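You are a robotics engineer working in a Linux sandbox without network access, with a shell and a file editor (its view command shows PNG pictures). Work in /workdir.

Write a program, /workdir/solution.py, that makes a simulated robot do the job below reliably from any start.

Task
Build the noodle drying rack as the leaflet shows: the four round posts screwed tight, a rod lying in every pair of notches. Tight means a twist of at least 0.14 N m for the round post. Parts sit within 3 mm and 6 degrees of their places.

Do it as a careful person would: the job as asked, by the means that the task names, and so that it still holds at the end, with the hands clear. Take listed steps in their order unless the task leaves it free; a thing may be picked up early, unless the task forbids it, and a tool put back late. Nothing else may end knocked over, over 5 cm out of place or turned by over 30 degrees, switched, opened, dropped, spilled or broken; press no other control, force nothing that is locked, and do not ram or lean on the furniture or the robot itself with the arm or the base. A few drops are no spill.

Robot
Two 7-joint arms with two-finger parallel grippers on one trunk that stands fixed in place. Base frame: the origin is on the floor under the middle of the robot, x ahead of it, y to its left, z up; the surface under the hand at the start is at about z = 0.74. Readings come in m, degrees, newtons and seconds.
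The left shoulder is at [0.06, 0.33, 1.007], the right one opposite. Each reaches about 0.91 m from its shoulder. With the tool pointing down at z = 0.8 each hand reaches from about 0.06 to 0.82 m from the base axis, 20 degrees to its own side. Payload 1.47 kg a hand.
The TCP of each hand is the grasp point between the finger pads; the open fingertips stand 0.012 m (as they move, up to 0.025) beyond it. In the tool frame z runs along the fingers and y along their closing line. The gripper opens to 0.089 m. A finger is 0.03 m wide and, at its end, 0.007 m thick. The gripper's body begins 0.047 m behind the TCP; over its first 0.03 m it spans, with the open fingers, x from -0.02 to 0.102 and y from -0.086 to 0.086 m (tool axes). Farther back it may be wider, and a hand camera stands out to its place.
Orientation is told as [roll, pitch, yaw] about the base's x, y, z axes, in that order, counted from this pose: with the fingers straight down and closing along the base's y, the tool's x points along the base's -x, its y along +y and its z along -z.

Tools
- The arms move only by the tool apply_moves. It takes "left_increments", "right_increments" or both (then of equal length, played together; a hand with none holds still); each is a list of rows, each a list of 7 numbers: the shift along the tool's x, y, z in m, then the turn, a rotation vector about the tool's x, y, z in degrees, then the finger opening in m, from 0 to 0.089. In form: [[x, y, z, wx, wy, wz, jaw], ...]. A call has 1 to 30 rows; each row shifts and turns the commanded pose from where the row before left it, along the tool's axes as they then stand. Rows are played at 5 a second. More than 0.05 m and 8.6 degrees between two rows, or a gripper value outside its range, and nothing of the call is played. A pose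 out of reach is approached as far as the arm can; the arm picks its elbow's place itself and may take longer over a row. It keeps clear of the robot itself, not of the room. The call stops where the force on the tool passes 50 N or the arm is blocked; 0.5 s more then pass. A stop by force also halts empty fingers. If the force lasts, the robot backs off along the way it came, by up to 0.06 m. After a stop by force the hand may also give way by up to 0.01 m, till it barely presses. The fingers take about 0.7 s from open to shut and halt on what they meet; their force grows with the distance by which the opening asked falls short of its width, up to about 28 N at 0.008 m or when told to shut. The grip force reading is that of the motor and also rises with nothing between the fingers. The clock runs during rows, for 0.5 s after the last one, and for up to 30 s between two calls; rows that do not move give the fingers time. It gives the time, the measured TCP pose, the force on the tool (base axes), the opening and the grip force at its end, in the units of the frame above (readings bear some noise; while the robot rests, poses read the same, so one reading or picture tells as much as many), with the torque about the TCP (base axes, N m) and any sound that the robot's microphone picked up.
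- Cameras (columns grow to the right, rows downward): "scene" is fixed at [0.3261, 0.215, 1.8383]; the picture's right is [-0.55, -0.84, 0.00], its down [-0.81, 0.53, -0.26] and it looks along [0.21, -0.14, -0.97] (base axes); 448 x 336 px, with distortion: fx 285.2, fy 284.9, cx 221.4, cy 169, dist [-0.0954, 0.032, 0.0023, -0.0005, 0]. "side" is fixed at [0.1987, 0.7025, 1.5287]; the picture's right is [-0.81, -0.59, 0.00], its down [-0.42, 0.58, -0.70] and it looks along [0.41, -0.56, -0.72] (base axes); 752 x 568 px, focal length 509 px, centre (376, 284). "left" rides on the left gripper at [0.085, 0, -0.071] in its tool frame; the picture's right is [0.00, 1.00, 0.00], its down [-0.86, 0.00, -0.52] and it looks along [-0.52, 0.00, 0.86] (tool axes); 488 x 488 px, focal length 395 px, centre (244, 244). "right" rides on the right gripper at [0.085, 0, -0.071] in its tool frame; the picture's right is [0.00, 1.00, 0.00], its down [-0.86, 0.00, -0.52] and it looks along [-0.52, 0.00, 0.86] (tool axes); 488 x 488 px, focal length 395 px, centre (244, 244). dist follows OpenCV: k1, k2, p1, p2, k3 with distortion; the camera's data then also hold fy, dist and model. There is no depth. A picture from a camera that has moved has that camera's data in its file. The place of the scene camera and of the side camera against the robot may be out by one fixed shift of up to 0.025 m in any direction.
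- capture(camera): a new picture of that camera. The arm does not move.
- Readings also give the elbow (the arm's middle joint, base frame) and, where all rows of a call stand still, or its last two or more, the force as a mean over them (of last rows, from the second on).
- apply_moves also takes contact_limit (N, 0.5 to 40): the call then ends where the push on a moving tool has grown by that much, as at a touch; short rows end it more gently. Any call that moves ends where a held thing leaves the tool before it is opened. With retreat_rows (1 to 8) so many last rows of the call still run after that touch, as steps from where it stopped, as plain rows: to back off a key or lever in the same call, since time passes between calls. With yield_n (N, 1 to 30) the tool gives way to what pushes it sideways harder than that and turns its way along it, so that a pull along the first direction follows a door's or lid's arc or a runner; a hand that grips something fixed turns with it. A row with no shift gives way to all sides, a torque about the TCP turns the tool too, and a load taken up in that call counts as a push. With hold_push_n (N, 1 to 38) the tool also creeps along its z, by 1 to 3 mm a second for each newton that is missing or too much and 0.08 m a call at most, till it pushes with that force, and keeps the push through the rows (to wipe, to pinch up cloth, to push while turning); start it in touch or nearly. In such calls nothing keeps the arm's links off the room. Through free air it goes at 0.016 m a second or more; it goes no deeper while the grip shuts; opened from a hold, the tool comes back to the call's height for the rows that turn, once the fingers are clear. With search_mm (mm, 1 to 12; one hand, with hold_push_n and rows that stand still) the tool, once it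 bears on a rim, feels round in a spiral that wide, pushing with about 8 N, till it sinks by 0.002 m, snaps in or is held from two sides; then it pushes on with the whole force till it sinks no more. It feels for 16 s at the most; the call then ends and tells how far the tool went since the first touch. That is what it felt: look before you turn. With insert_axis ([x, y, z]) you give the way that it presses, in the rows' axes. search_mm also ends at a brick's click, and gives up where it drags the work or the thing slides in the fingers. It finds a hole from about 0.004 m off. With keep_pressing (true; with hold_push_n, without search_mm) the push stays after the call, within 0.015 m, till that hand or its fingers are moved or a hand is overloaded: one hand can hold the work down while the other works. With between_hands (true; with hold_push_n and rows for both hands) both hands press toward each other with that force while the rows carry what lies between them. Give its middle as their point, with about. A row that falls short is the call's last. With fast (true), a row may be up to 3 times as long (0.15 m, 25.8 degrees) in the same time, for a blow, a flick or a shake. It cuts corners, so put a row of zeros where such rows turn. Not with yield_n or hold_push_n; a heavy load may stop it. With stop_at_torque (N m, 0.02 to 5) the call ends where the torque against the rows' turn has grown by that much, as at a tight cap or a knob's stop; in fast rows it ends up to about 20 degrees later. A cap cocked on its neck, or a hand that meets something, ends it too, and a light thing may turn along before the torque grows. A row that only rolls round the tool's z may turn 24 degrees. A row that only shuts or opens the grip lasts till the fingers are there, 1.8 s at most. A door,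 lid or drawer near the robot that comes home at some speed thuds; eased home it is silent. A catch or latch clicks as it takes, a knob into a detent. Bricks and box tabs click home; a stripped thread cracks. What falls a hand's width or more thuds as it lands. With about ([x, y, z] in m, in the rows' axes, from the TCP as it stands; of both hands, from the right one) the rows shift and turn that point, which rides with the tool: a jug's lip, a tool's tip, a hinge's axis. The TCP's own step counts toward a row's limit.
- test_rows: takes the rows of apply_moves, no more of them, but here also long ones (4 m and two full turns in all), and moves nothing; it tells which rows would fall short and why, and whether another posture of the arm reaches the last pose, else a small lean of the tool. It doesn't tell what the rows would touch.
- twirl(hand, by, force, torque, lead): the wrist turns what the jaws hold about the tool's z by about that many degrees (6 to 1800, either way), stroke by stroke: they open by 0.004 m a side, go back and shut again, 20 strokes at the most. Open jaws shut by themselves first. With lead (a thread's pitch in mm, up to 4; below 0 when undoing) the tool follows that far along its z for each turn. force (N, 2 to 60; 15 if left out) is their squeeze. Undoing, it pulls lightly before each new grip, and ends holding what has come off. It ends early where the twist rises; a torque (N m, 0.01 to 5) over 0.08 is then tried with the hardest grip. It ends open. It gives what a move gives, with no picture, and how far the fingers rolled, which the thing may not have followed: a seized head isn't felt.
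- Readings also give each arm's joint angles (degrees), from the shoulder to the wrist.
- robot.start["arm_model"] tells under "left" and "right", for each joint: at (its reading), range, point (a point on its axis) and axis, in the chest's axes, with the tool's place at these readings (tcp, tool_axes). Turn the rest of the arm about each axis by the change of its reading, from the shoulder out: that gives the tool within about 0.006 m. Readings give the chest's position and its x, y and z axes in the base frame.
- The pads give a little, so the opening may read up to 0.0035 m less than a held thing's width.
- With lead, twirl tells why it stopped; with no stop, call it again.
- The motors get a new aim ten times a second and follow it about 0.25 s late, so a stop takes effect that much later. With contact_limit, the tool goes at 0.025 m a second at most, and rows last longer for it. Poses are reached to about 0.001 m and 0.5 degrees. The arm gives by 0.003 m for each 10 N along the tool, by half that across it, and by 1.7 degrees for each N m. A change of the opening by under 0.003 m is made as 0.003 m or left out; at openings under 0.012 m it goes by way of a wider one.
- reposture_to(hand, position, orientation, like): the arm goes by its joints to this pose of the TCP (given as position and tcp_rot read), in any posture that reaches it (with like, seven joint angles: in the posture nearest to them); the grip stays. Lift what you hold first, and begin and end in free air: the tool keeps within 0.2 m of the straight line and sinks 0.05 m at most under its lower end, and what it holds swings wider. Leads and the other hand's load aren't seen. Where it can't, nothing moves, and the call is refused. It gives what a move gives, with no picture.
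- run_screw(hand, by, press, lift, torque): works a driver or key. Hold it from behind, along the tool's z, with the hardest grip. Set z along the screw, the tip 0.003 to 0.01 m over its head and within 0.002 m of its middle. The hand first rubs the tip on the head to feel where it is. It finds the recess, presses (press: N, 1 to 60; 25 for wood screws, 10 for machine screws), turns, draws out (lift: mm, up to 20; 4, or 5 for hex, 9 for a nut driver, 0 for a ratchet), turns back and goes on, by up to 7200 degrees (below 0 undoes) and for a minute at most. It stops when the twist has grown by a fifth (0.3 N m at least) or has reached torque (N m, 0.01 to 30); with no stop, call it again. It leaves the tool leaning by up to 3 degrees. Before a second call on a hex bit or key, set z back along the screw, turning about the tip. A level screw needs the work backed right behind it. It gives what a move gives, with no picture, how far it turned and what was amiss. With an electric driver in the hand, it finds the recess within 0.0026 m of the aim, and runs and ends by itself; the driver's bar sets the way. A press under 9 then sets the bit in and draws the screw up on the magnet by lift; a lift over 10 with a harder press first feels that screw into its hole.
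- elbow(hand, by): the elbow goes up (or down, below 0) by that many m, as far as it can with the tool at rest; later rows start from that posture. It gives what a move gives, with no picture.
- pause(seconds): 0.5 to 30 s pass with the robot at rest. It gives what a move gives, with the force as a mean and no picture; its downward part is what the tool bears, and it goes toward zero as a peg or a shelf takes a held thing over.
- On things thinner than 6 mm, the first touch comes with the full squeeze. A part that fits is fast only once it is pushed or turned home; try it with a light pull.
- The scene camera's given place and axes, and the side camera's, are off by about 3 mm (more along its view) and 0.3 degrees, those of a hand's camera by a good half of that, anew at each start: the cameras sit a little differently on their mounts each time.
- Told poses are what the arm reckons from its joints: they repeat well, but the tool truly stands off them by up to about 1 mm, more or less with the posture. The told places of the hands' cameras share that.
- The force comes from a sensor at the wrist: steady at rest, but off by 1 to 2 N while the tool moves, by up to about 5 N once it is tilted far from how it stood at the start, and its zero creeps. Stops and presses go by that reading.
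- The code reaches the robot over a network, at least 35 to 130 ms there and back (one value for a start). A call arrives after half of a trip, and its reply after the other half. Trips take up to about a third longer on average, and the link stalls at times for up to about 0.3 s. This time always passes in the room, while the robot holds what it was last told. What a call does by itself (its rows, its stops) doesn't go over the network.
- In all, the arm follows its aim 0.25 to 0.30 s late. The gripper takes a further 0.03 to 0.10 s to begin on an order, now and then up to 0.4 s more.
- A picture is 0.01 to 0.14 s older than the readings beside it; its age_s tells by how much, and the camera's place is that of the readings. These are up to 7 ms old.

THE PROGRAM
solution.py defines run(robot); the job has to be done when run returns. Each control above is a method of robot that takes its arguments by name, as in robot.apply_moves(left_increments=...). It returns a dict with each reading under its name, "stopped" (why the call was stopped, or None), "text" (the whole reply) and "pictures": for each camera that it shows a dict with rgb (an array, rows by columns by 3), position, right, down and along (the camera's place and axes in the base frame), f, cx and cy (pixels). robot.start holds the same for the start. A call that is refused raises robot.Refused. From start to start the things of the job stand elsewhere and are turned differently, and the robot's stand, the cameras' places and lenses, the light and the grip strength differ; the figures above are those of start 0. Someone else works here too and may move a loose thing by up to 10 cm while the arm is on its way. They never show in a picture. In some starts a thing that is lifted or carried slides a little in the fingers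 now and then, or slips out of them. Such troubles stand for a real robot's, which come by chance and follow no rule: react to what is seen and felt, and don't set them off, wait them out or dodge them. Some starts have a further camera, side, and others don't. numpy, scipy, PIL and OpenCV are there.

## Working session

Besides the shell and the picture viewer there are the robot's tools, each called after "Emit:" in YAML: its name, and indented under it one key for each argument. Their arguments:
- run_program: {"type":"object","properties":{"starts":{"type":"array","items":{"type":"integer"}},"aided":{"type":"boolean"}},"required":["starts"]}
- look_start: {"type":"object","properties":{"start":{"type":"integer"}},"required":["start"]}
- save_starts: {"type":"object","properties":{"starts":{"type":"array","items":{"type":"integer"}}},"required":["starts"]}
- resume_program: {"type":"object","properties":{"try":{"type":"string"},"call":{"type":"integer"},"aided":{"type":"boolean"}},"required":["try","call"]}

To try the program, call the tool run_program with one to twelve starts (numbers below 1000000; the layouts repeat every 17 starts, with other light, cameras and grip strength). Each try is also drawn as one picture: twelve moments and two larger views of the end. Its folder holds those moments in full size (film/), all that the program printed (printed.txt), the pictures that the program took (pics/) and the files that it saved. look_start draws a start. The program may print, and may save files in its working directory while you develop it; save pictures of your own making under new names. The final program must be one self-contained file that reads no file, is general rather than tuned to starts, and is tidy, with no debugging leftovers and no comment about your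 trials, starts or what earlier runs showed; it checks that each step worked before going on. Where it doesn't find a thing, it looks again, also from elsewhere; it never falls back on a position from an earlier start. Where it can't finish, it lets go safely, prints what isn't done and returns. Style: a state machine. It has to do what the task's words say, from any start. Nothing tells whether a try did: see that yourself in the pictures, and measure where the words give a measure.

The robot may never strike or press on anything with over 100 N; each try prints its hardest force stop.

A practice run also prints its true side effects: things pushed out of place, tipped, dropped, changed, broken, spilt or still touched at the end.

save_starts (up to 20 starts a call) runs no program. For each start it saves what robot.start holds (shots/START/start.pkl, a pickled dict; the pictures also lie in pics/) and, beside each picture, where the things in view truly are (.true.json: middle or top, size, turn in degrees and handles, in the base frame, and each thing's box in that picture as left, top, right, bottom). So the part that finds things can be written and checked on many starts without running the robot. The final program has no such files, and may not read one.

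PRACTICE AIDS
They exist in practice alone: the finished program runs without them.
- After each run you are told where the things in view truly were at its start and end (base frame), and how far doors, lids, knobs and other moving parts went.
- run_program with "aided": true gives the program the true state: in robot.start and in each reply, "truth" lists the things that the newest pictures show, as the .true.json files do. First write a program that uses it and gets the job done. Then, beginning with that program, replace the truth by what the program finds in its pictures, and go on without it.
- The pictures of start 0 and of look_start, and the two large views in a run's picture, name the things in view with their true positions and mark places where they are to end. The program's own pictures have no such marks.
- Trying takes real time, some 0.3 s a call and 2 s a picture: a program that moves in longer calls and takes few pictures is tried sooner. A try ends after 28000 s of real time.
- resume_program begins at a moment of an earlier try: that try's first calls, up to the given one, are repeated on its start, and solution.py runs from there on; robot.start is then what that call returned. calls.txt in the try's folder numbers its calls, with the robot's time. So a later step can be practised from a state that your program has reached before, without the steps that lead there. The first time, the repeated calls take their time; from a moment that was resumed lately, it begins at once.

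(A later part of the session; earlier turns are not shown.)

View /workdir/v/all_side.png

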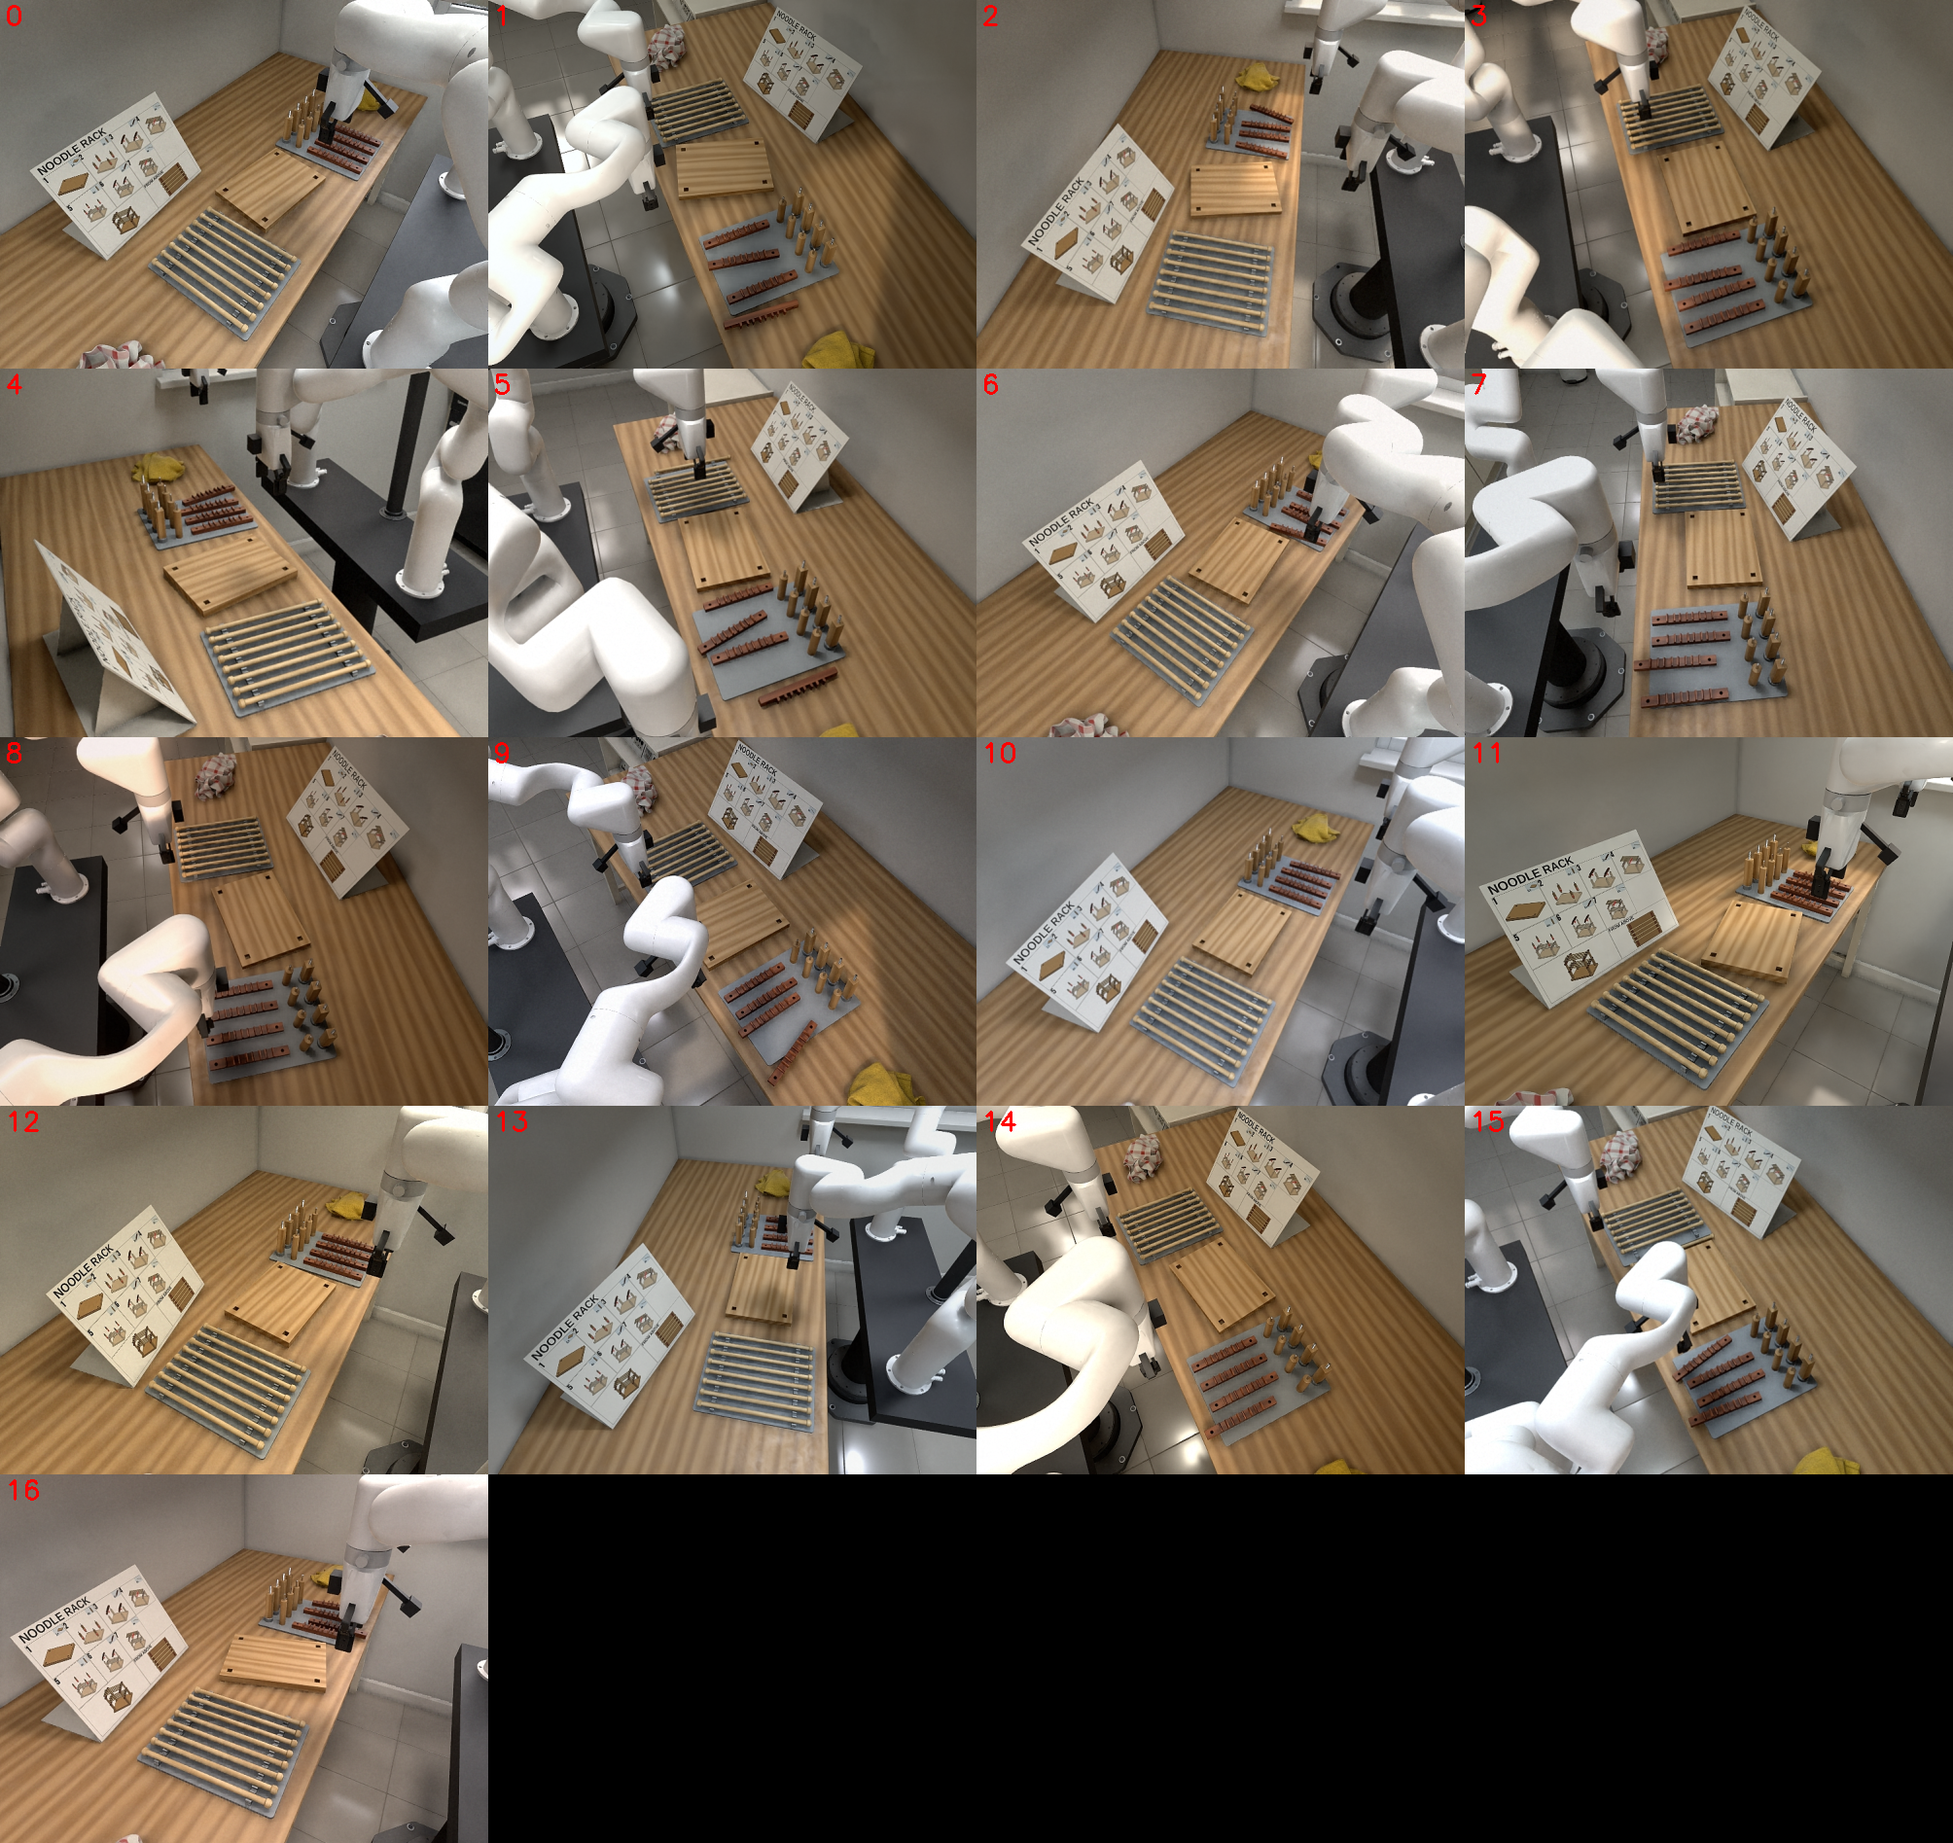

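View /workdir/v/leaf.png

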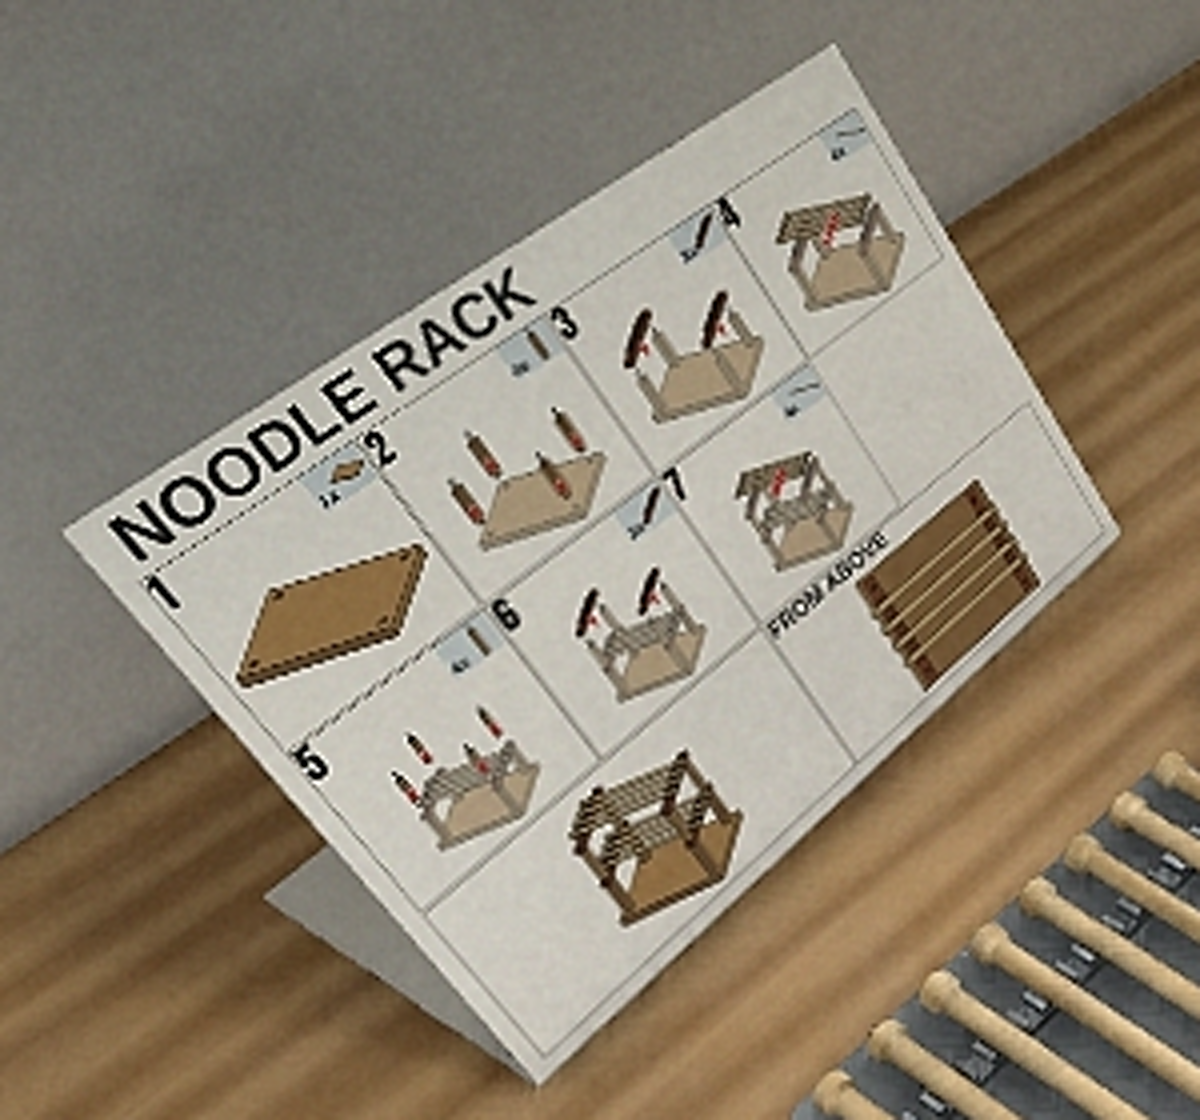

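View /workdir/v/all_scene.png

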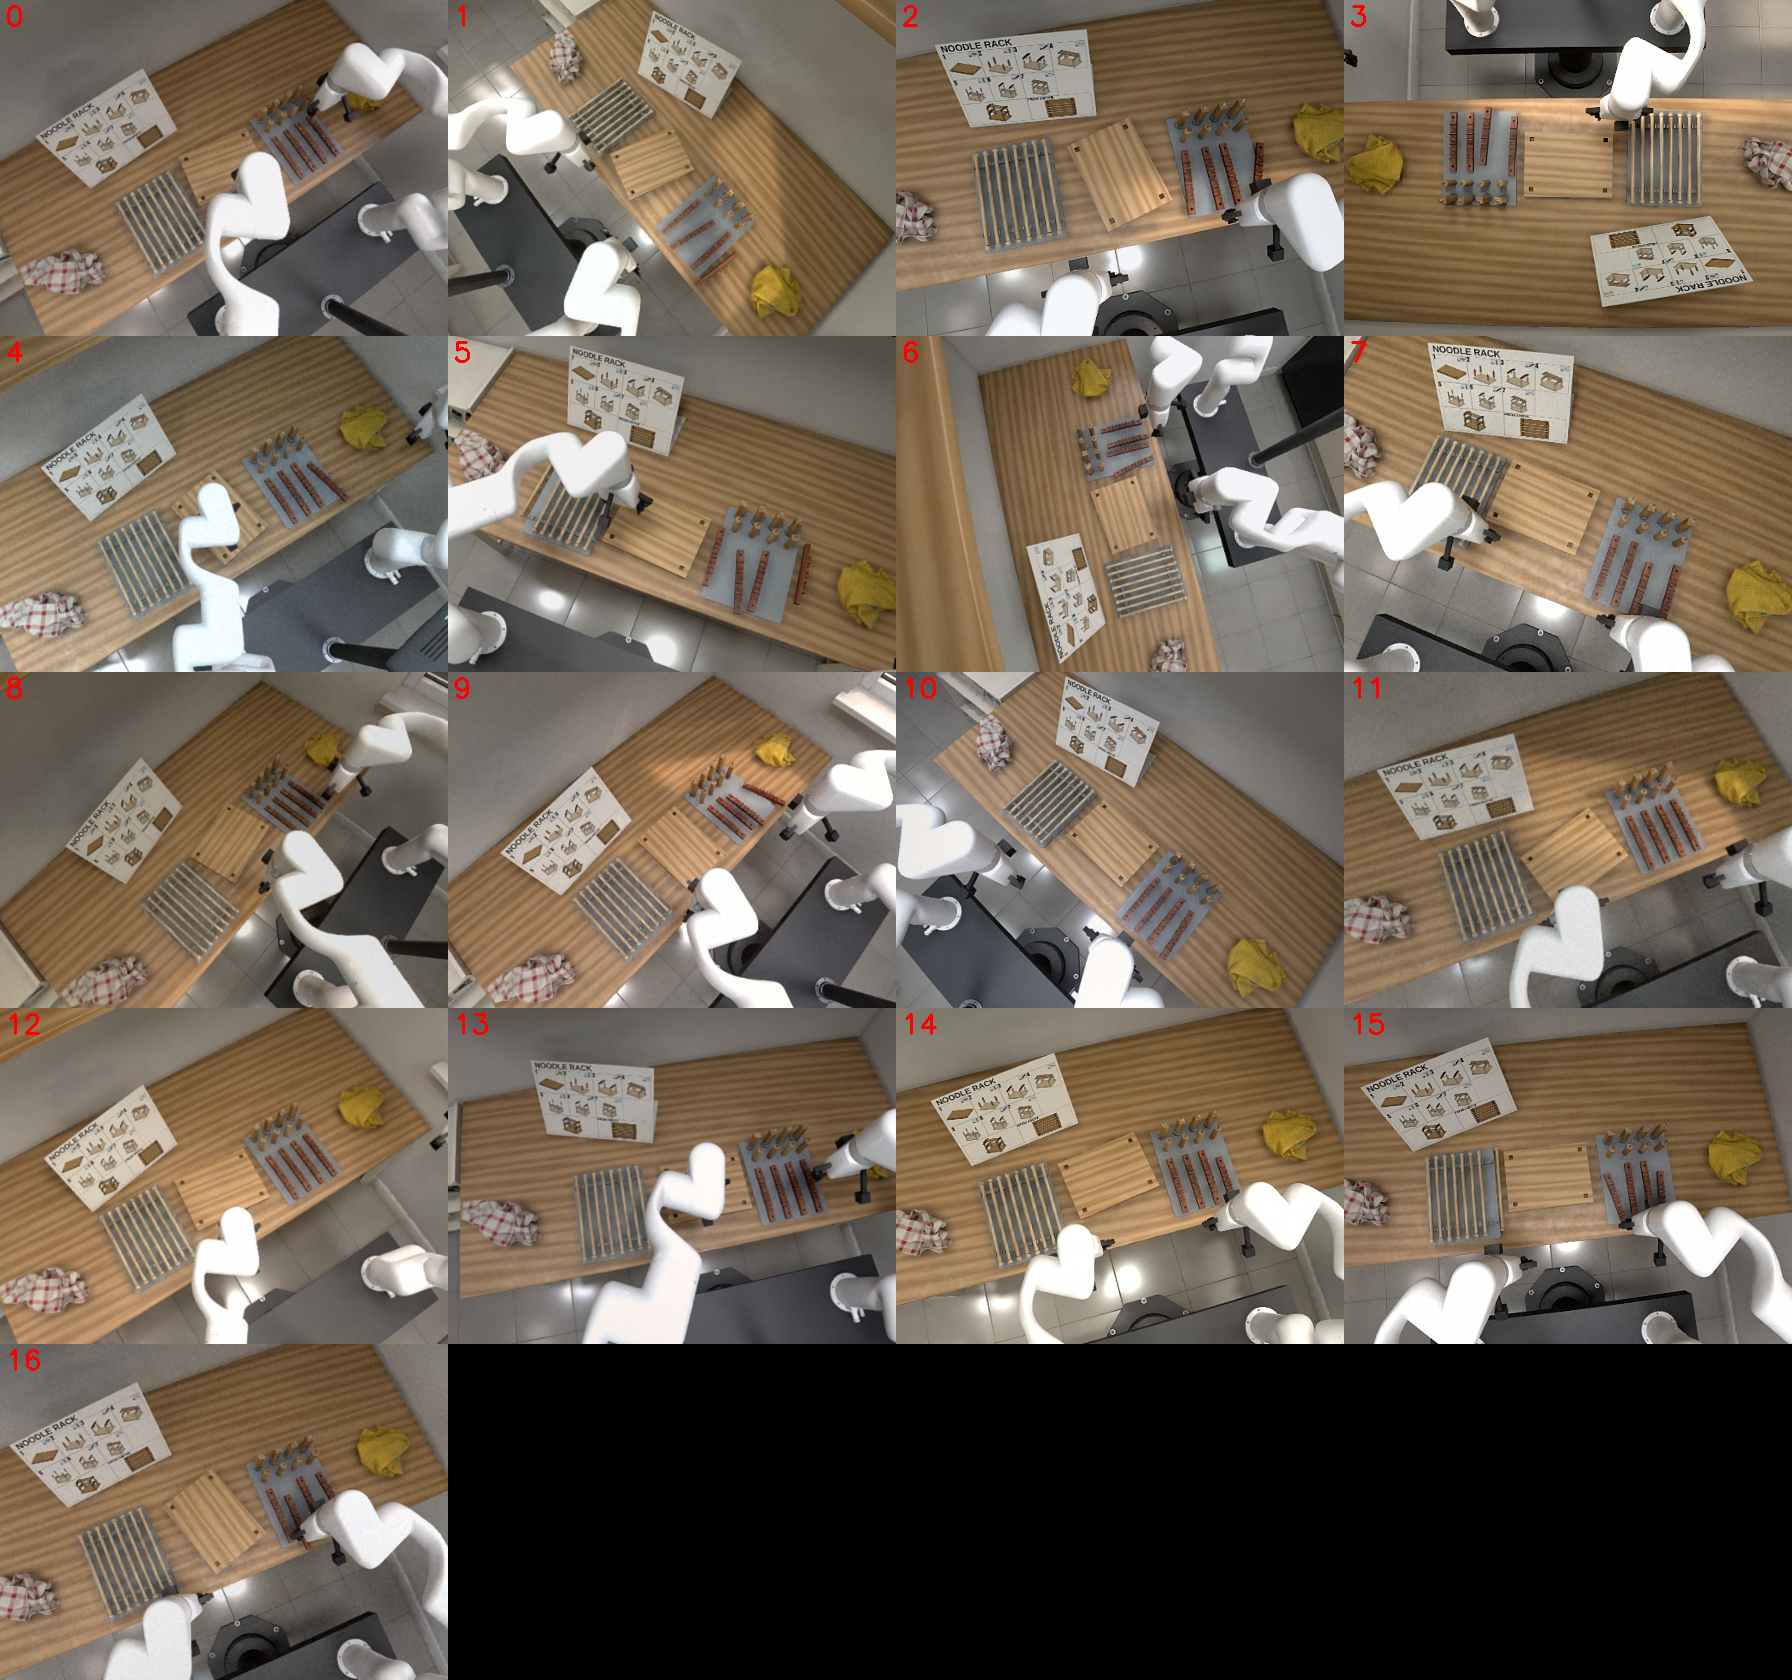

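```bash
cd /workdir; python3 - <<'E'
import pickle, json, glob
for i in range(17):
    th={}
    for f in glob.glob(f'shots/{i}/pics/*.true.json'):
        for t in json.load(open(f))['things']:
            th[(t['name'],tuple(t['centre']))]=t
    print('==',i,len(th))
    for n in ('notched rail','drying rod','square post','round post'):
        L=[t for k,t in sorted(th.items(),key=lambda k:k[0][1][1]) if t['name']==n]
        if n in('square post',): L=[L[0]]+[t for t in L[1:] if t['centre'][0]!=L[0]['centre'][0]]
        if n=='drying rod': L=[L[0],L[-1]]+[t for t in L[1:-1] if t['centre'][2]!=.762]
        if L: print('  ',n[:7],' '.join(f"{t['centre']}y{t['yaw']:.0f}t{t['tilt']}" for t in L))
E
```

```text
== 0 16
   notched [0.448, -0.37, 0.76]y-90t0 [0.448, -0.31, 0.76]y-90t0 [0.448, -0.25, 0.76]y-90t0 [0.448, -0.19, 0.76]y-90t0
   drying  [0.505, 0.28, 0.762]y0t0 [0.505, 0.472, 0.762]y0t0
   square  [0.643, -0.37, 0.817]y-90t0
== 1 16
   notched [0.563, -0.541, 0.751]y85t90 [0.598, -0.47, 0.76]y-90t0 [0.584, -0.374, 0.76]y79t0 [0.598, -0.29, 0.76]y-90t0
   drying  [0.663, 0.183, 0.762]y0t0 [0.663, 0.375, 0.762]y0t0
   square  [0.793, -0.47, 0.817]y-90t0
== 2 16
   notched [0.583, -0.497, 0.76]y69t0 [0.598, -0.41, 0.76]y-90t0 [0.598, -0.35, 0.76]y-90t0 [0.601, -0.271, 0.76]y83t0
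   drying  [0.674, 0.18, 0.762]y1t0 [0.672, 0.372, 0.762]y1t0
   square  [0.793, -0.47, 0.817]y-90t0
== 3 16
   notched [0.498, -0.42, 0.76]y-90t0 [0.498, -0.36, 0.76]y-90t0 [0.479, -0.307, 0.76]y85t0 [0.514, -0.211, 0.76]y-93t0
   drying  [0.555, 0.231, 0.762]y-1t0 [0.558, 0.423, 0.762]y-1t0
   square  [0.693, -0.42, 0.817]y-90t0
== 4 16
   notched [0.42, -0.337, 0.76]y-78t0 [0.448, -0.26, 0.76]y-90t0 [0.448, -0.2, 0.76]y-90t0 [0.448, -0.14, 0.76]y-90t0
   drying  [0.509, 0.332, 0.762]y-2t0 [0.516, 0.524, 0.762]y-2t0
   square  [0.643, -0.32, 0.817]y-90t0
== 5 16
   notched [0.569, -0.544, 0.751]y92t90 [0.498, -0.41, 0.76]y-90t0 [0.475, -0.351, 0.76]y103t0 [0.528, -0.252, 0.76]y-89t0
   drying  [0.555, 0.18, 0.762]y0t0 [0.592, 0.411, 0.749]y-1t30
   square  [0.693, -0.47, 0.817]y-90t0
== 6 16
   notched [0.498, -0.32, 0.76]y-90t0 [0.486, -0.242, 0.76]y91t0 [0.498, -0.2, 0.76]y-90t0 [0.49, -0.116, 0.76]y-78t0
   drying  [0.579, 0.331, 0.762]y1t0 [0.576, 0.523, 0.762]y1t0
   square  [0.693, -0.32, 0.817]y-90t0
== 7 16
   notched [0.525, -0.345, 0.76]y-89t0 [0.505, -0.26, 0.76]y-91t0 [0.548, -0.2, 0.76]y-90t0 [0.548, -0.14, 0.76]y-90t0
   drying  [0.605, 0.33, 0.762]y0t0 [0.605, 0.522, 0.762]y0t0
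   square  [0.743, -0.32, 0.817]y-90t0
== 8 16
   notched [0.548, -0.32, 0.76]y-90t0 [0.548, -0.26, 0.76]y-90t0 [0.548, -0.2, 0.76]y-90t0 [0.548, -0.14, 0.76]y-90t0
   drying  [0.594, 0.333, 0.762]y1t0 [0.592, 0.525, 0.762]y1t0
   square  [0.743, -0.32, 0.817]y-90t0
== 9 16
   notched [0.565, -0.466, 0.76]y-71t10 [0.575, -0.346, 0.76]y-88t0 [0.598, -0.3, 0.76]y-90t0 [0.598, -0.24, 0.76]y-90t0
   drying  [0.655, 0.23, 0.762]y0t0 [0.655, 0.422, 0.762]y0t0
   square  [0.793, -0.42, 0.817]y-90t0
== 10 16
   notched [0.584, -0.373, 0.76]y95t0 [0.598, -0.31, 0.76]y-90t0 [0.598, -0.25, 0.76]y-90t0 [0.598, -0.19, 0.76]y-90t0
   drying  [0.655, 0.28, 0.762]y0t0 [0.655, 0.472, 0.762]y0t0
   square  [0.793, -0.37, 0.817]y-90t0
== 11 16
   notched [0.598, -0.37, 0.76]y-90t0 [0.598, -0.31, 0.76]y-90t0 [0.598, -0.25, 0.76]y-90t0 [0.598, -0.19, 0.76]y-90t0
   drying  [0.655, 0.28, 0.762]y0t0 [0.655, 0.472, 0.762]y0t0
   square  [0.793, -0.37, 0.817]y-90t0
== 12 16
   notched [0.548, -0.42, 0.76]y-90t0 [0.548, -0.36, 0.76]y-90t0 [0.548, -0.3, 0.76]y-90t0 [0.548, -0.24, 0.76]y-90t0
   drying  [0.619, 0.233, 0.762]y-1t0 [0.621, 0.425, 0.762]y-1t0
   square  [0.743, -0.42, 0.817]y-90t0
== 13 16
   notched [0.448, -0.32, 0.76]y-90t0 [0.448, -0.26, 0.76]y-90t0 [0.448, -0.2, 0.76]y-90t0 [0.448, -0.14, 0.76]y-90t0
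   drying  [0.496, 0.335, 0.762]y-1t0 [0.497, 0.527, 0.762]y-1t0
   square  [0.643, -0.32, 0.817]y-90t0
== 14 16
   notched [0.558, -0.365, 0.76]y90t0 [0.598, -0.31, 0.76]y-90t0 [0.598, -0.25, 0.76]y-90t0 [0.598, -0.19, 0.76]y-90t0
   drying  [0.646, 0.285, 0.762]y3t0 [0.637, 0.476, 0.762]y3t0
   square  [0.793, -0.37, 0.817]y-90t0
== 15 16
   notched [0.505, -0.405, 0.76]y-95t0 [0.548, -0.36, 0.76]y-90t0 [0.548, -0.3, 0.76]y-90t0 [0.52, -0.242, 0.76]y-78t0
   drying  [0.605, 0.23, 0.762]y0t0 [0.605, 0.422, 0.762]y0t0
   square  [0.743, -0.42, 0.817]y-90t0
== 16 16
   notched [0.589, -0.49, 0.76]y95t0 [0.598, -0.41, 0.76]y-90t0 [0.555, -0.339, 0.76]y88t0 [0.598, -0.29, 0.76]y-90t0
   drying  [0.656, 0.184, 0.762]y3t0 [0.646, 0.376, 0.762]y3t0
   square  [0.793, -0.47, 0.817]y-90t0
```

Emit:
look_start:
  start: 5

```text
time_s: 0.0
left_position: [0.5012, 0.0227, 1.0214]
left_tcp_rot: [0.0, 0.0, 0.0]
left_ft_force: [0.0, 0.0, 0.0]
left_ft_torque: [0.0, 0.0, 0.0]
left_width: 0.0888
left_grip_force: 0.0
left_joint angles: [14.7, 12.6, 22.9, 93.4, -5.0, 74.9, -141.7]
left_elbow: [0.162, 0.2819, 1.282]
right_position: [0.2704, -0.6708, 1.0509]
right_tcp_rot: [0.0, 0.0, 0.1]
right_ft_force: [0.0, 0.0, 0.0]
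right_ft_torque: [0.0, 0.0, 0.0]
right_width: 0.0888
right_grip_force: 0.1
right_joint angles: [-50.3, -15.4, -7.0, 119.0, -1.9, 76.4, 123.3]
right_elbow: [0.0382, -0.313, 1.3031]
chest position: [0.0001, 0.0001, 1.0071]
chest axes: [[1.0, 0.0004, 0.0], [-0.0004, 1.0, 0.0], [0.0, 0.0, 1.0]]
pictures: runs/002_start5/pics/000_scene.png, runs/002_start5/pics/000_right.png, runs/002_start5/pics/000_left.png, runs/002_start5/pics/000_side.png
```

View /workdir/runs/002_start5/pics/000_side.png

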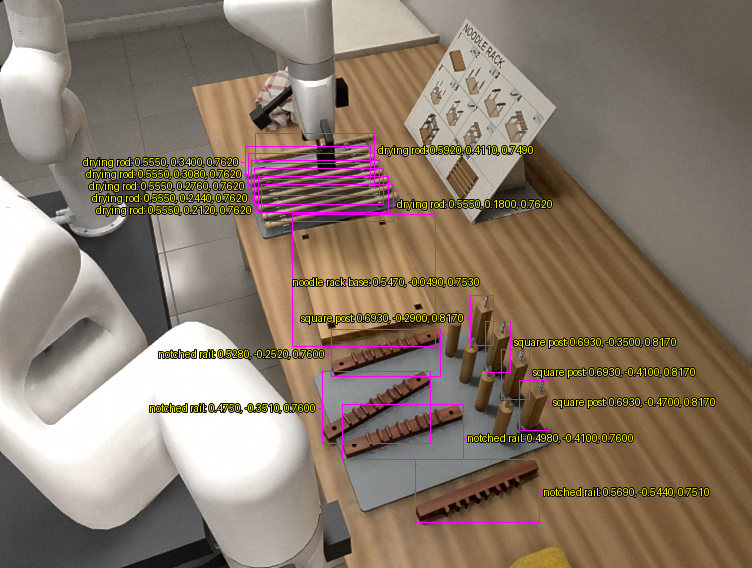

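```bash
mkdir -p /workdir/dev; cd /workdir; cat > dev/xlib.py <<'E'
import numpy as np, cv2, pickle, time
from scipy.spatial.transform import Rotation as Rot
R0=np.diag([-1.,1.,-1.])
def rot_of(rpy): return Rot.from_euler('xyz',rpy,degrees=True).as_matrix()@R0
def down(yaw,pitch=0,roll=0): return rot_of([roll,pitch,yaw])
class X:
    def __init__(s,robot):
        s.r=robot; s.last=robot.start; s.jaw={h:min(0.089,robot.start[h+'_width']) for h in('left','right')}; s.n=0
    def pose(s,h): return np.array(s.last[h+'_position']),rot_of(s.last[h+'_tcp_rot'])
    def rows(s,h,way,step=0.045,ang=8.0):
        p,R=s.pose(h); rows=[]
        for q,Q in way:
            q=np.array(q,float); Q=R if Q is None else Q
            rv=Rot.from_matrix(R.T@Q).as_rotvec(degrees=True)
            n=max(1,int(np.ceil(max(np.linalg.norm(q-p)/step,np.linalg.norm(rv)/ang))))
            for i in range(n):
                Ri=R@Rot.from_rotvec(rv*i/n,degrees=True).as_matrix()
                rows.append([*map(float,Ri.T@(q-p)/n),*map(float,rv/n),s.jaw[h]])
            p,R=q,Q
        return rows
    def go(s,h,*way,jaw=None,step=0.045,ang=8.0,still=0,**kw):
        if jaw is not None: s.jaw[h]=jaw
        rows=s.rows(h,way,step,ang)+[[0,0,0,0,0,0,s.jaw[h]]]*still
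        for i in range(0,len(rows),30):
            s.last=s.r.apply_moves(**{h+'_increments':rows[i:i+30]},**kw)
            if s.last['stopped']: break
        s.say(h); return s.last
    def grip(s,h,w,n=1):
        s.jaw[h]=w; s.last=s.r.apply_moves(**{h+'_increments':[[0,0,0,0,0,0,w]]*n}); s.say(h); return s.last
    def say(s,h):
        L=s.last; print(h,L['time_s'],L[h+'_position'],L[h+'_tcp_rot'],'F',L[h+'_ft_force'],'T',L[h+'_ft_torque'],'w',L[h+'_width'],L[h+'_grip_force'],'q',L[h+'_joint angles'],'STOP:',L['stopped'],list(L.get('pictures',{})))
    def snap(s,cam,name):
        r=s.r.capture(camera=cam); p=r['pictures'][cam]
        d=dict(p); d['read']={k:v for k,v in r.items() if k!='pictures'}
        pickle.dump(d,open(f'{name}.pkl','wb')); return p
E
cat > dev/e1.py <<'E'
def run(robot):
    x=X(robot)
    print([a for a in dir(robot) if not a.startswith('_')])
    r=x.go('left',([0.55,0.30,1.05],down(0,-20)))
    print(r['text']); print({k:v for k,v in r.items() if k not in('text','pictures')})
    x.snap('left','leaf0')
    x.go('left',([0.68,0.34,1.00],down(0,-20))); x.snap('left','leaf1')
    x.go('left',([0.72,0.28,0.97],down(0,-20))); x.snap('left','leaf2')
    x.go('left',([0.72,0.42,0.97],down(0,-20))); x.snap('left','leaf3')
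    x.go('left',([0.50,0.38,0.98],down(0,20))); x.snap('left','rods0')
    x.go('left',([0.40,0.38,0.83],down(0,0))); x.snap('left','rods1')
    x.go('left',([0.40,0.38,0.83],down(80,0))); x.snap('left','rods2')
    x.go('left',([0.50,0.38,0.95],down(0,0)),([0.46,0.16,0.83],down(0,0))); x.snap('left','hole0')
    x.go('left',([0.44,0.165,0.85],down(0,25))); x.snap('left','hole1')
    x.go('left',([0.40,0.4,1.0],down(0,0)))
    x.go('right',([0.45,-0.28,0.93],down(0,25))); x.snap('right','rail0')
    x.go('right',([0.53,-0.28,0.86],down(0,-15))); x.snap('right','post0')
    x.go('right',([0.53,-0.28,0.95],down(0,0)),([0.62,-0.28,0.95],down(0,25))); x.snap('right','post1')
    x.go('right',([0.62,-0.28,0.95],down(0,0)),([0.6,-0.45,0.95],down(80,0)),([0.6,-0.46,0.85],down(80,-20))); x.snap('right','post2')
    x.go('right',([0.45,-0.43,0.83],down(85,-25))); x.snap('right','rail1')
    r=robot.test_rows(right_increments=[[0,0,-0.1,0,0,0,0.08],[-0.5,0,0,0,0,90,0.08]])
    print(r)
E
cat dev/xlib.py dev/e1.py > solution.py
```

```text
(no output)
```

Emit:
run_program:
  starts: [0]
  aided: true

```text
start 0: the program ran to its end; ended at 33 s after 30 calls; force stops 0; side effects: none; picture: runs/003_start0/film.png
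truly, at the start (base frame, m): noodle rack base middle [0.558, 0.048, 0.753], turned -99.0 degrees; square post middle [0.643, -0.19, 0.817], turned -90.0 degrees; square post middle [0.643, -0.25, 0.817], turned -90.0 degrees; square post middle [0.643, -0.31, 0.817], turned -90.0 degrees; square post middle [0.643, -0.37, 0.817], turned -90.0 degrees; notched rail middle [0.448, -0.19, 0.76], turned -90.0 degrees; notched rail middle [0.448, -0.25, 0.76], turned -90.0 degrees; notched rail middle [0.448, -0.31, 0.76], turned -90.0 degrees; notched rail middle [0.448, -0.37, 0.76], turned -90.0 degrees; drying rod middle [0.505, 0.472, 0.762], turned 0.0 degrees; drying rod middle [0.505, 0.44, 0.762], turned 0.0 degrees; drying rod middle [0.505, 0.408, 0.762], turned 0.0 degrees; drying rod middle [0.505, 0.376, 0.762], turned 0.0 degrees; drying rod middle [0.505, 0.344, 0.762], turned 0.0 degrees; drying rod middle [0.505, 0.312, 0.762], turned 0.0 degrees; drying rod middle [0.505, 0.28, 0.762], turned 0.0 degrees
truly, at the end (base frame, m): noodle rack base middle [0.558, 0.048, 0.753], turned -99.0 degrees; square post middle [0.643, -0.19, 0.817], turned -90.0 degrees; square post middle [0.643, -0.25, 0.817], turned -90.0 degrees; square post middle [0.643, -0.31, 0.817], turned -90.0 degrees; square post middle [0.643, -0.37, 0.817], turned -90.0 degrees; notched rail middle [0.448, -0.19, 0.76], turned -90.0 degrees; notched rail middle [0.448, -0.25, 0.76], turned -90.0 degrees; notched rail middle [0.448, -0.31, 0.76], turned -90.0 degrees; notched rail middle [0.448, -0.37, 0.76], turned -90.0 degrees; drying rod middle [0.505, 0.472, 0.762], turned 0.0 degrees; drying rod middle [0.505, 0.44, 0.762], turned 0.0 degrees; drying rod middle [0.505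, 0.408, 0.762], turned 0.0 degrees; drying rod middle [0.505, 0.376, 0.762], turned 0.0 degrees; drying rod middle [0.505, 0.344, 0.762], turned 0.0 degrees; drying rod middle [0.505, 0.312, 0.762], turned 0.0 degrees; drying rod middle [0.505, 0.28, 0.762], turned 0.0 degrees
the last pose from here)', 'right hand would fall short': 'row 1, 2 (row 1: joint 7 at its end (1 is at the shoulder); short by 0.081 m and 0.0 degrees; no clear posture reaches the last pose from here)', 'truth': [{'name': 'noodle rack base', 'centre': [0.558, 0.048, 0.753], 'size': [0.3, 0.22, 0.026], 'yaw': -99.0, 'tilt': 0, 'foot_top_z': [0.74, 0.766]}, {'name': 'square post', 'centre': [0.643, -0.19, 0.817], 'size': [0.022, 0.022, 0.137], 'yaw': -90.0, 'tilt': 0, 'foot_top_z': [0.748, 0.885]}, {'name': 'square post', 'centre': [0.643, -0.25, 0.817], 'size': [0.022, 0.022, 0.137], 'yaw': -90.0, 'tilt': 0, 'foot_top_z': [0.748, 0.885]}, {'name': 'square post', 'centre': [0.643, -0.31, 0.817], 'size': [0.022, 0.022, 0.137], 'yaw': -90.0, 'tilt': 0, 'foot_top_z': [0.748, 0.885]}, {'name': 'square post', 'centre': [0.643, -0.37, 0.817], 'size': [0.022, 0.022, 0.137], 'yaw': -90.0, 'tilt': 0, 'foot_top_z': [0.748, 0.885]}, {'name': 'notched rail', 'centre': [0.448, -0.19, 0.76], 'size': [0.022, 0.204, 0.025], 'yaw': -90.0, 'tilt': 0, 'foot_top_z': [0.748, 0.773]}, {'name': 'notched rail', 'centre': [0.448, -0.25, 0.76], 'size': [0.022, 0.204, 0.025], 'yaw': -90.0, 'tilt': 0, 'foot_top_z': [0.748, 0.773]}, {'name': 'notched rail', 'centre': [0.448, -0.31, 0.76], 'size': [0.022, 0.204, 0.025], 'yaw': -90.0, 'tilt': 0, 'foot_top_z': [0.748, 0.773]}, {'name': 'notched rail', 'centre': [0.448, -0.37, 0.76], 'size': [0.022, 0.204, 0.025], 'yaw': -90.0, 'tilt': 0, 'foot_top_z': [0.748, 0.773]}, {'name': 'drying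 rod', 'centre': [0.505, 0.472, 0.762], 'size': [0.31, 0.017, 0.017], 'yaw': 0.0, 'tilt': 0, 'foot_top_z': [0.753, 0.77]}, {'name': 'drying rod', 'centre': [0.505, 0.44, 0.762], 'size': [0.31, 0.017, 0.017], 'yaw': 0.0, 'tilt': 0, 'foot_top_z': [0.753, 0.77]}, {'name': 'drying rod', 'centre': [0.505, 0.408, 0.762], 'size': [0.31, 0.017, 0.017], 'yaw': 0.0, 'tilt': 0, 'foot_top_z': [0.753, 0.77]}, {'name': 'drying rod', 'centre': [0.505, 0.376, 0.762], 'size': [0.31, 0.017, 0.017], 'yaw': 0.0, 'tilt': 0, 'foot_top_z': [0.753, 0.77]}, {'name': 'drying rod', 'centre': [0.505, 0.344, 0.762], 'size': [0.31, 0.017, 0.017], 'yaw': 0.0, 'tilt': 0, 'foot_top_z': [0.753, 0.77]}, {'name': 'drying rod', 'centre': [0.505, 0.312, 0.762], 'size': [0.31, 0.017, 0.017], 'yaw': 0.0, 'tilt': 0, 'foot_top_z': [0.753, 0.77]}, {'name': 'drying rod', 'centre': [0.505, 0.28, 0.762], 'size': [0.31, 0.017, 0.017], 'yaw': 0.0, 'tilt': 0, 'foot_top_z': [0.753, 0.77]}], 'pictures': {}}
```

```bash
cd /workdir; ls runs/003_start0 runs/003_start0/pics; cut -c1-420 runs/003_start0/printed.txt | head -70; cat runs/003_start0/calls.txt | cut -c1-150 | head -5
```

```text
runs/003_start0:
calls.txt
film
film.png
hole0.pkl
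hole1.pkl
leaf0.pkl
leaf1.pkl
leaf2.pkl
leaf3.pkl
pics
post0.pkl
post1.pkl
post2.pkl
printed.txt
rail0.pkl
rail1.pkl
rods0.pkl
rods1.pkl
rods2.pkl
solution.py

runs/003_start0/pics:
000_left.json
000_left.png
000_right.json
000_right.png
000_scene.json
000_scene.png
000_side.json
000_side.png
002_left.json
002_left.png
005_left.json
005_left.png
007_left.json
007_left.png
009_left.json
009_left.png
012_left.json
012_left.png
014_left.json
014_left.png
016_left.json
016_left.png
019_left.json
019_left.png
021_left.json
021_left.png
025_right.json
025_right.png
027_right.json
027_right.png
029_right.json
029_right.png
032_right.json
032_right.png
034_right.json
034_right.png
['Refused', 'start']
left 2.6 [0.5504, 0.2991, 1.05] [0.1, -20.0, -0.1] F [-0.3, 0.0, -0.5] T [0.0, -0.06, 0.01] w 0.0889 0.0 q [31.6, -13.9, -25.2, 123.0, -10.4, 50.0, -168.7] STOP: None []
time_s: 2.6
left_position: [0.5504, 0.2991, 1.05]
left_tcp_rot: [0.1, -20.0, -0.1]
left_ft_force: [-0.3, 0.0, -0.5]
left_ft_torque: [0.0, -0.06, 0.01]
left_width: 0.0889
left_grip_force: 0.0
left_joint angles: [31.6, -13.9, -25.2, 123.0, -10.4, 50.0, -168.7]
left_elbow: [0.0513, 0.362, 1.3031]
right_position: [0.5032, -0.3055, 0.9937]
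right_tcp_rot: [0.0, 0.0, 0.1]
right_ft_force: [0.1, -0.4, 0.1]
right_ft_torque: [0.07, 0.01, -0.01]
right_width: 0.0889
right_grip_force: 0.0
right_joint angles: [82.3, -21.3, -70.6, 118.1, -21.3, 70.6, -159.7]
right_elbow: [0.0969, -0.4259, 1.286]
left joints allow a turn about the tool's z of: [10.0, -350.0]
chest position: [-0.0001, -0.0002, 1.0069]
chest axes: [[1.0, 0.0, 0.0], [0.0, 1.0, 0.0], [0.0, 0.0, 1.0]]
{'stopped': None, 'time_s': 2.6, 'left_position': [0.5504, 0.2991, 1.05], 'left_tcp_rot': [0.1, -20.0, -0.1], 'left_ft_force': [-0.3, 0.0, -0.5], 'left_ft_torque': [0.0, -0.06, 0.01], 'left_width': 0.0889, 'left_grip_force': 0.0, 'left_joint angles': [31.6, -13.9, -25.2, 123.0, -10.4, 50.0, -168.7], 'left_elbow': [0.0513, 0.362, 1.3031], 'right_position': [0.5032, -0.3055, 0.9937], 'right_tcp_rot': [0.0, 0.0, 0.1], '
left 6.1 [0.6797, 0.341, 1.0009] [0.1, -20.0, -0.1] F [-0.7, 0.2, -0.4] T [-0.02, -0.11, -0.01] w 0.0889 0.1 q [116.6, -50.3, -91.3, 96.6, -61.5, 67.9, -146.6] STOP: None []
left 7.4 [0.72, 0.2797, 0.9703] [-0.2, -19.8, 0.2] F [-0.4, -0.2, 0.0] T [0.01, -0.06, 0.01] w 0.0889 0.1 q [132.4, -53.5, -99.8, 87.7, -64.7, 67.4, -142.1] STOP: None []
left 9.0 [0.7198, 0.4201, 0.9704] [0.1, -20.2, -0.1] F [-0.4, -0.3, 0.1] T [0.03, -0.03, 0.03] w 0.0889 0.1 q [119.1, -56.4, -97.9, 86.9, -64.1, 66.6, -155.9] STOP: None []
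left 11.7 [0.5008, 0.38, 0.9785] [0.0, 20.0, 0.0] F [-0.2, -0.1, 0.4] T [0.02, -0.05, -0.01] w 0.0889 0.0 q [110.8, -47.3, -89.7, 96.5, -38.6, 103.8, -153.5] STOP: None []
left 13.2 [0.3993, 0.3795, 0.8306] [-0.1, 0.3, 0.2] F [-1.0, -0.4, 0.2] T [0.06, -0.12, 0.0] w 0.0889 0.0 q [72.4, -56.1, -79.6, 147.6, -62.1, 67.1, -142.4] STOP: None []
left 15.9 [0.4006, 0.3803, 0.8292] [0.1, 0.0, 79.9] F [-0.3, -0.3, -0.5] T [0.06, -0.04, 0.0] w 0.0889 0.0 q [68.2, -41.3, -78.2, 149.1, -52.1, 54.9, -69.8] STOP: None []
left 19.9 [0.4593, 0.1596, 0.8307] [-0.1, -0.3, -0.1] F [0.0, -0.7, 0.1] T [0.1, 0.01, 0.0] w 0.0889 0.1 q [122.4, -48.0, -93.3, 130.7, -57.5, 61.8, -116.4] STOP: None []
left 21.5 [0.4403, 0.1642, 0.8506] [0.0, 24.8, -0.1] F [-0.4, -0.5, 0.2] T [0.06, -0.06, -0.04] w 0.0889 0.0 q [133.2, -54.7, -98.6, 112.3, -38.1, 84.9, -127.3] STOP: None []
left 23.6 [0.3993, 0.4005, 0.9994] [-0.1, 0.2, 0.1] F [0.2, -0.5, 0.3] T [0.09, 0.02, 0.01] w 0.0889 0.1 q [72.2, -63.9, -55.5, 131.1, -47.8, 95.4, -146.3] STOP: None []
right 25.0 [0.4494, -0.28, 0.9294] [-0.3, 25.2, 0.0] F [0.6, 0.3, 0.0] T [-0.04, 0.08, 0.02] w 0.0889 0.1 q [117.8, -27.7, -101.9, 111.3, -18.8, 88.5, -154.9] STOP: None []
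right 26.9 [0.5315, -0.2804, 0.8606] [0.2, -14.8, -0.2] F [0.2, -0.9, -0.1] T [0.12, 0.01, 0.04] w 0.0889 0.0 q [103.6, -17.0, -98.2, 137.2, -36.7, 29.9, -146.6] STOP: None []
right 28.8 [0.6181, -0.2806, 0.9514] [0.2, 24.7, -0.2] F [0.3, -0.2, 0.4] T [0.0, 0.02, 0.0] w 0.0889 0.0 q [160.3, -54.9, -125.4, 51.2, -32.8, 112.5, -158.3] STOP: None []
right 31.6 [0.6114, -0.3546, 0.9489] [-0.1, -0.2, 35.4] F [-0.1, -0.5, -0.1] T [0.06, -0.03, 0.01] w 0.0889 0.1 q [125.8, -88.3, -63.4, 93.0, -86.8, 116.2, -175.5] STOP: None []
right 32.5 [0.6108, -0.3537, 0.9491] [-0.2, -0.1, 35.4] F [0.1, -0.6, -0.2] T [0.09, 0.02, 0.0] w 0.0889 0.1 q [127.6, -91.6, -60.1, 93.1, -90.3, 119.8, -175.3] STOP: None []
{'stopped': None, 'text': 'right hand would fall short: row 1, 2 (row 1: joint 7 at its end (1 is at the shoulder); short by 0.081 m and 0.0 degrees; no clear posture reaches the last pose from here)', 'right hand would fall short': 'row 1, 2 (row 1: joint 7 at its end (1 is at the shoulder); short by 0.081 m and 0.0 degrees; no clear posture reaches the last pose from here)', 'truth': [{'name': 'noodle rack base', '
1 2.6 s apply_moves
2 2.7 s capture
3 6.1 s apply_moves
4 6.2 s capture
5 7.4 s apply_moves
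```

```bash
cd /workdir; cat > mont.py <<'E'
import sys,pickle,cv2,numpy as np
out,cols,scale=sys.argv[1],int(sys.argv[2]),float(sys.argv[3])
ims=[]
for f in sys.argv[4:]:
    im=pickle.load(open(f,'rb'))['rgb'][:,:,::-1] if f.endswith('pkl') else cv2.imread(f)
    im=cv2.resize(np.ascontiguousarray(im),None,fx=scale,fy=scale,interpolation=cv2.INTER_CUBIC if scale>1 else cv2.INTER_AREA)
    if ims: im=cv2.resize(im,ims[0].shape[1::-1])
    cv2.putText(im,f.split('/')[-1][:-4],(3,14),0,0.5,(0,255,255),1); ims.append(im)
while len(ims)%cols: ims.append(ims[0]*0)
cv2.imwrite(out,np.vstack([np.hstack(ims[i:i+cols]) for i in range(0,len(ims),cols)]))
E
R=runs/003_start0; python3 mont.py v/a.png 2 1.7 $R/leaf*.pkl;  python3 mont.py v/b.png 3 1.2 $R/rods*.pkl $R/hole*.pkl $R/rail0.pkl $R/post*.pkl
```

```text
(no output)
```

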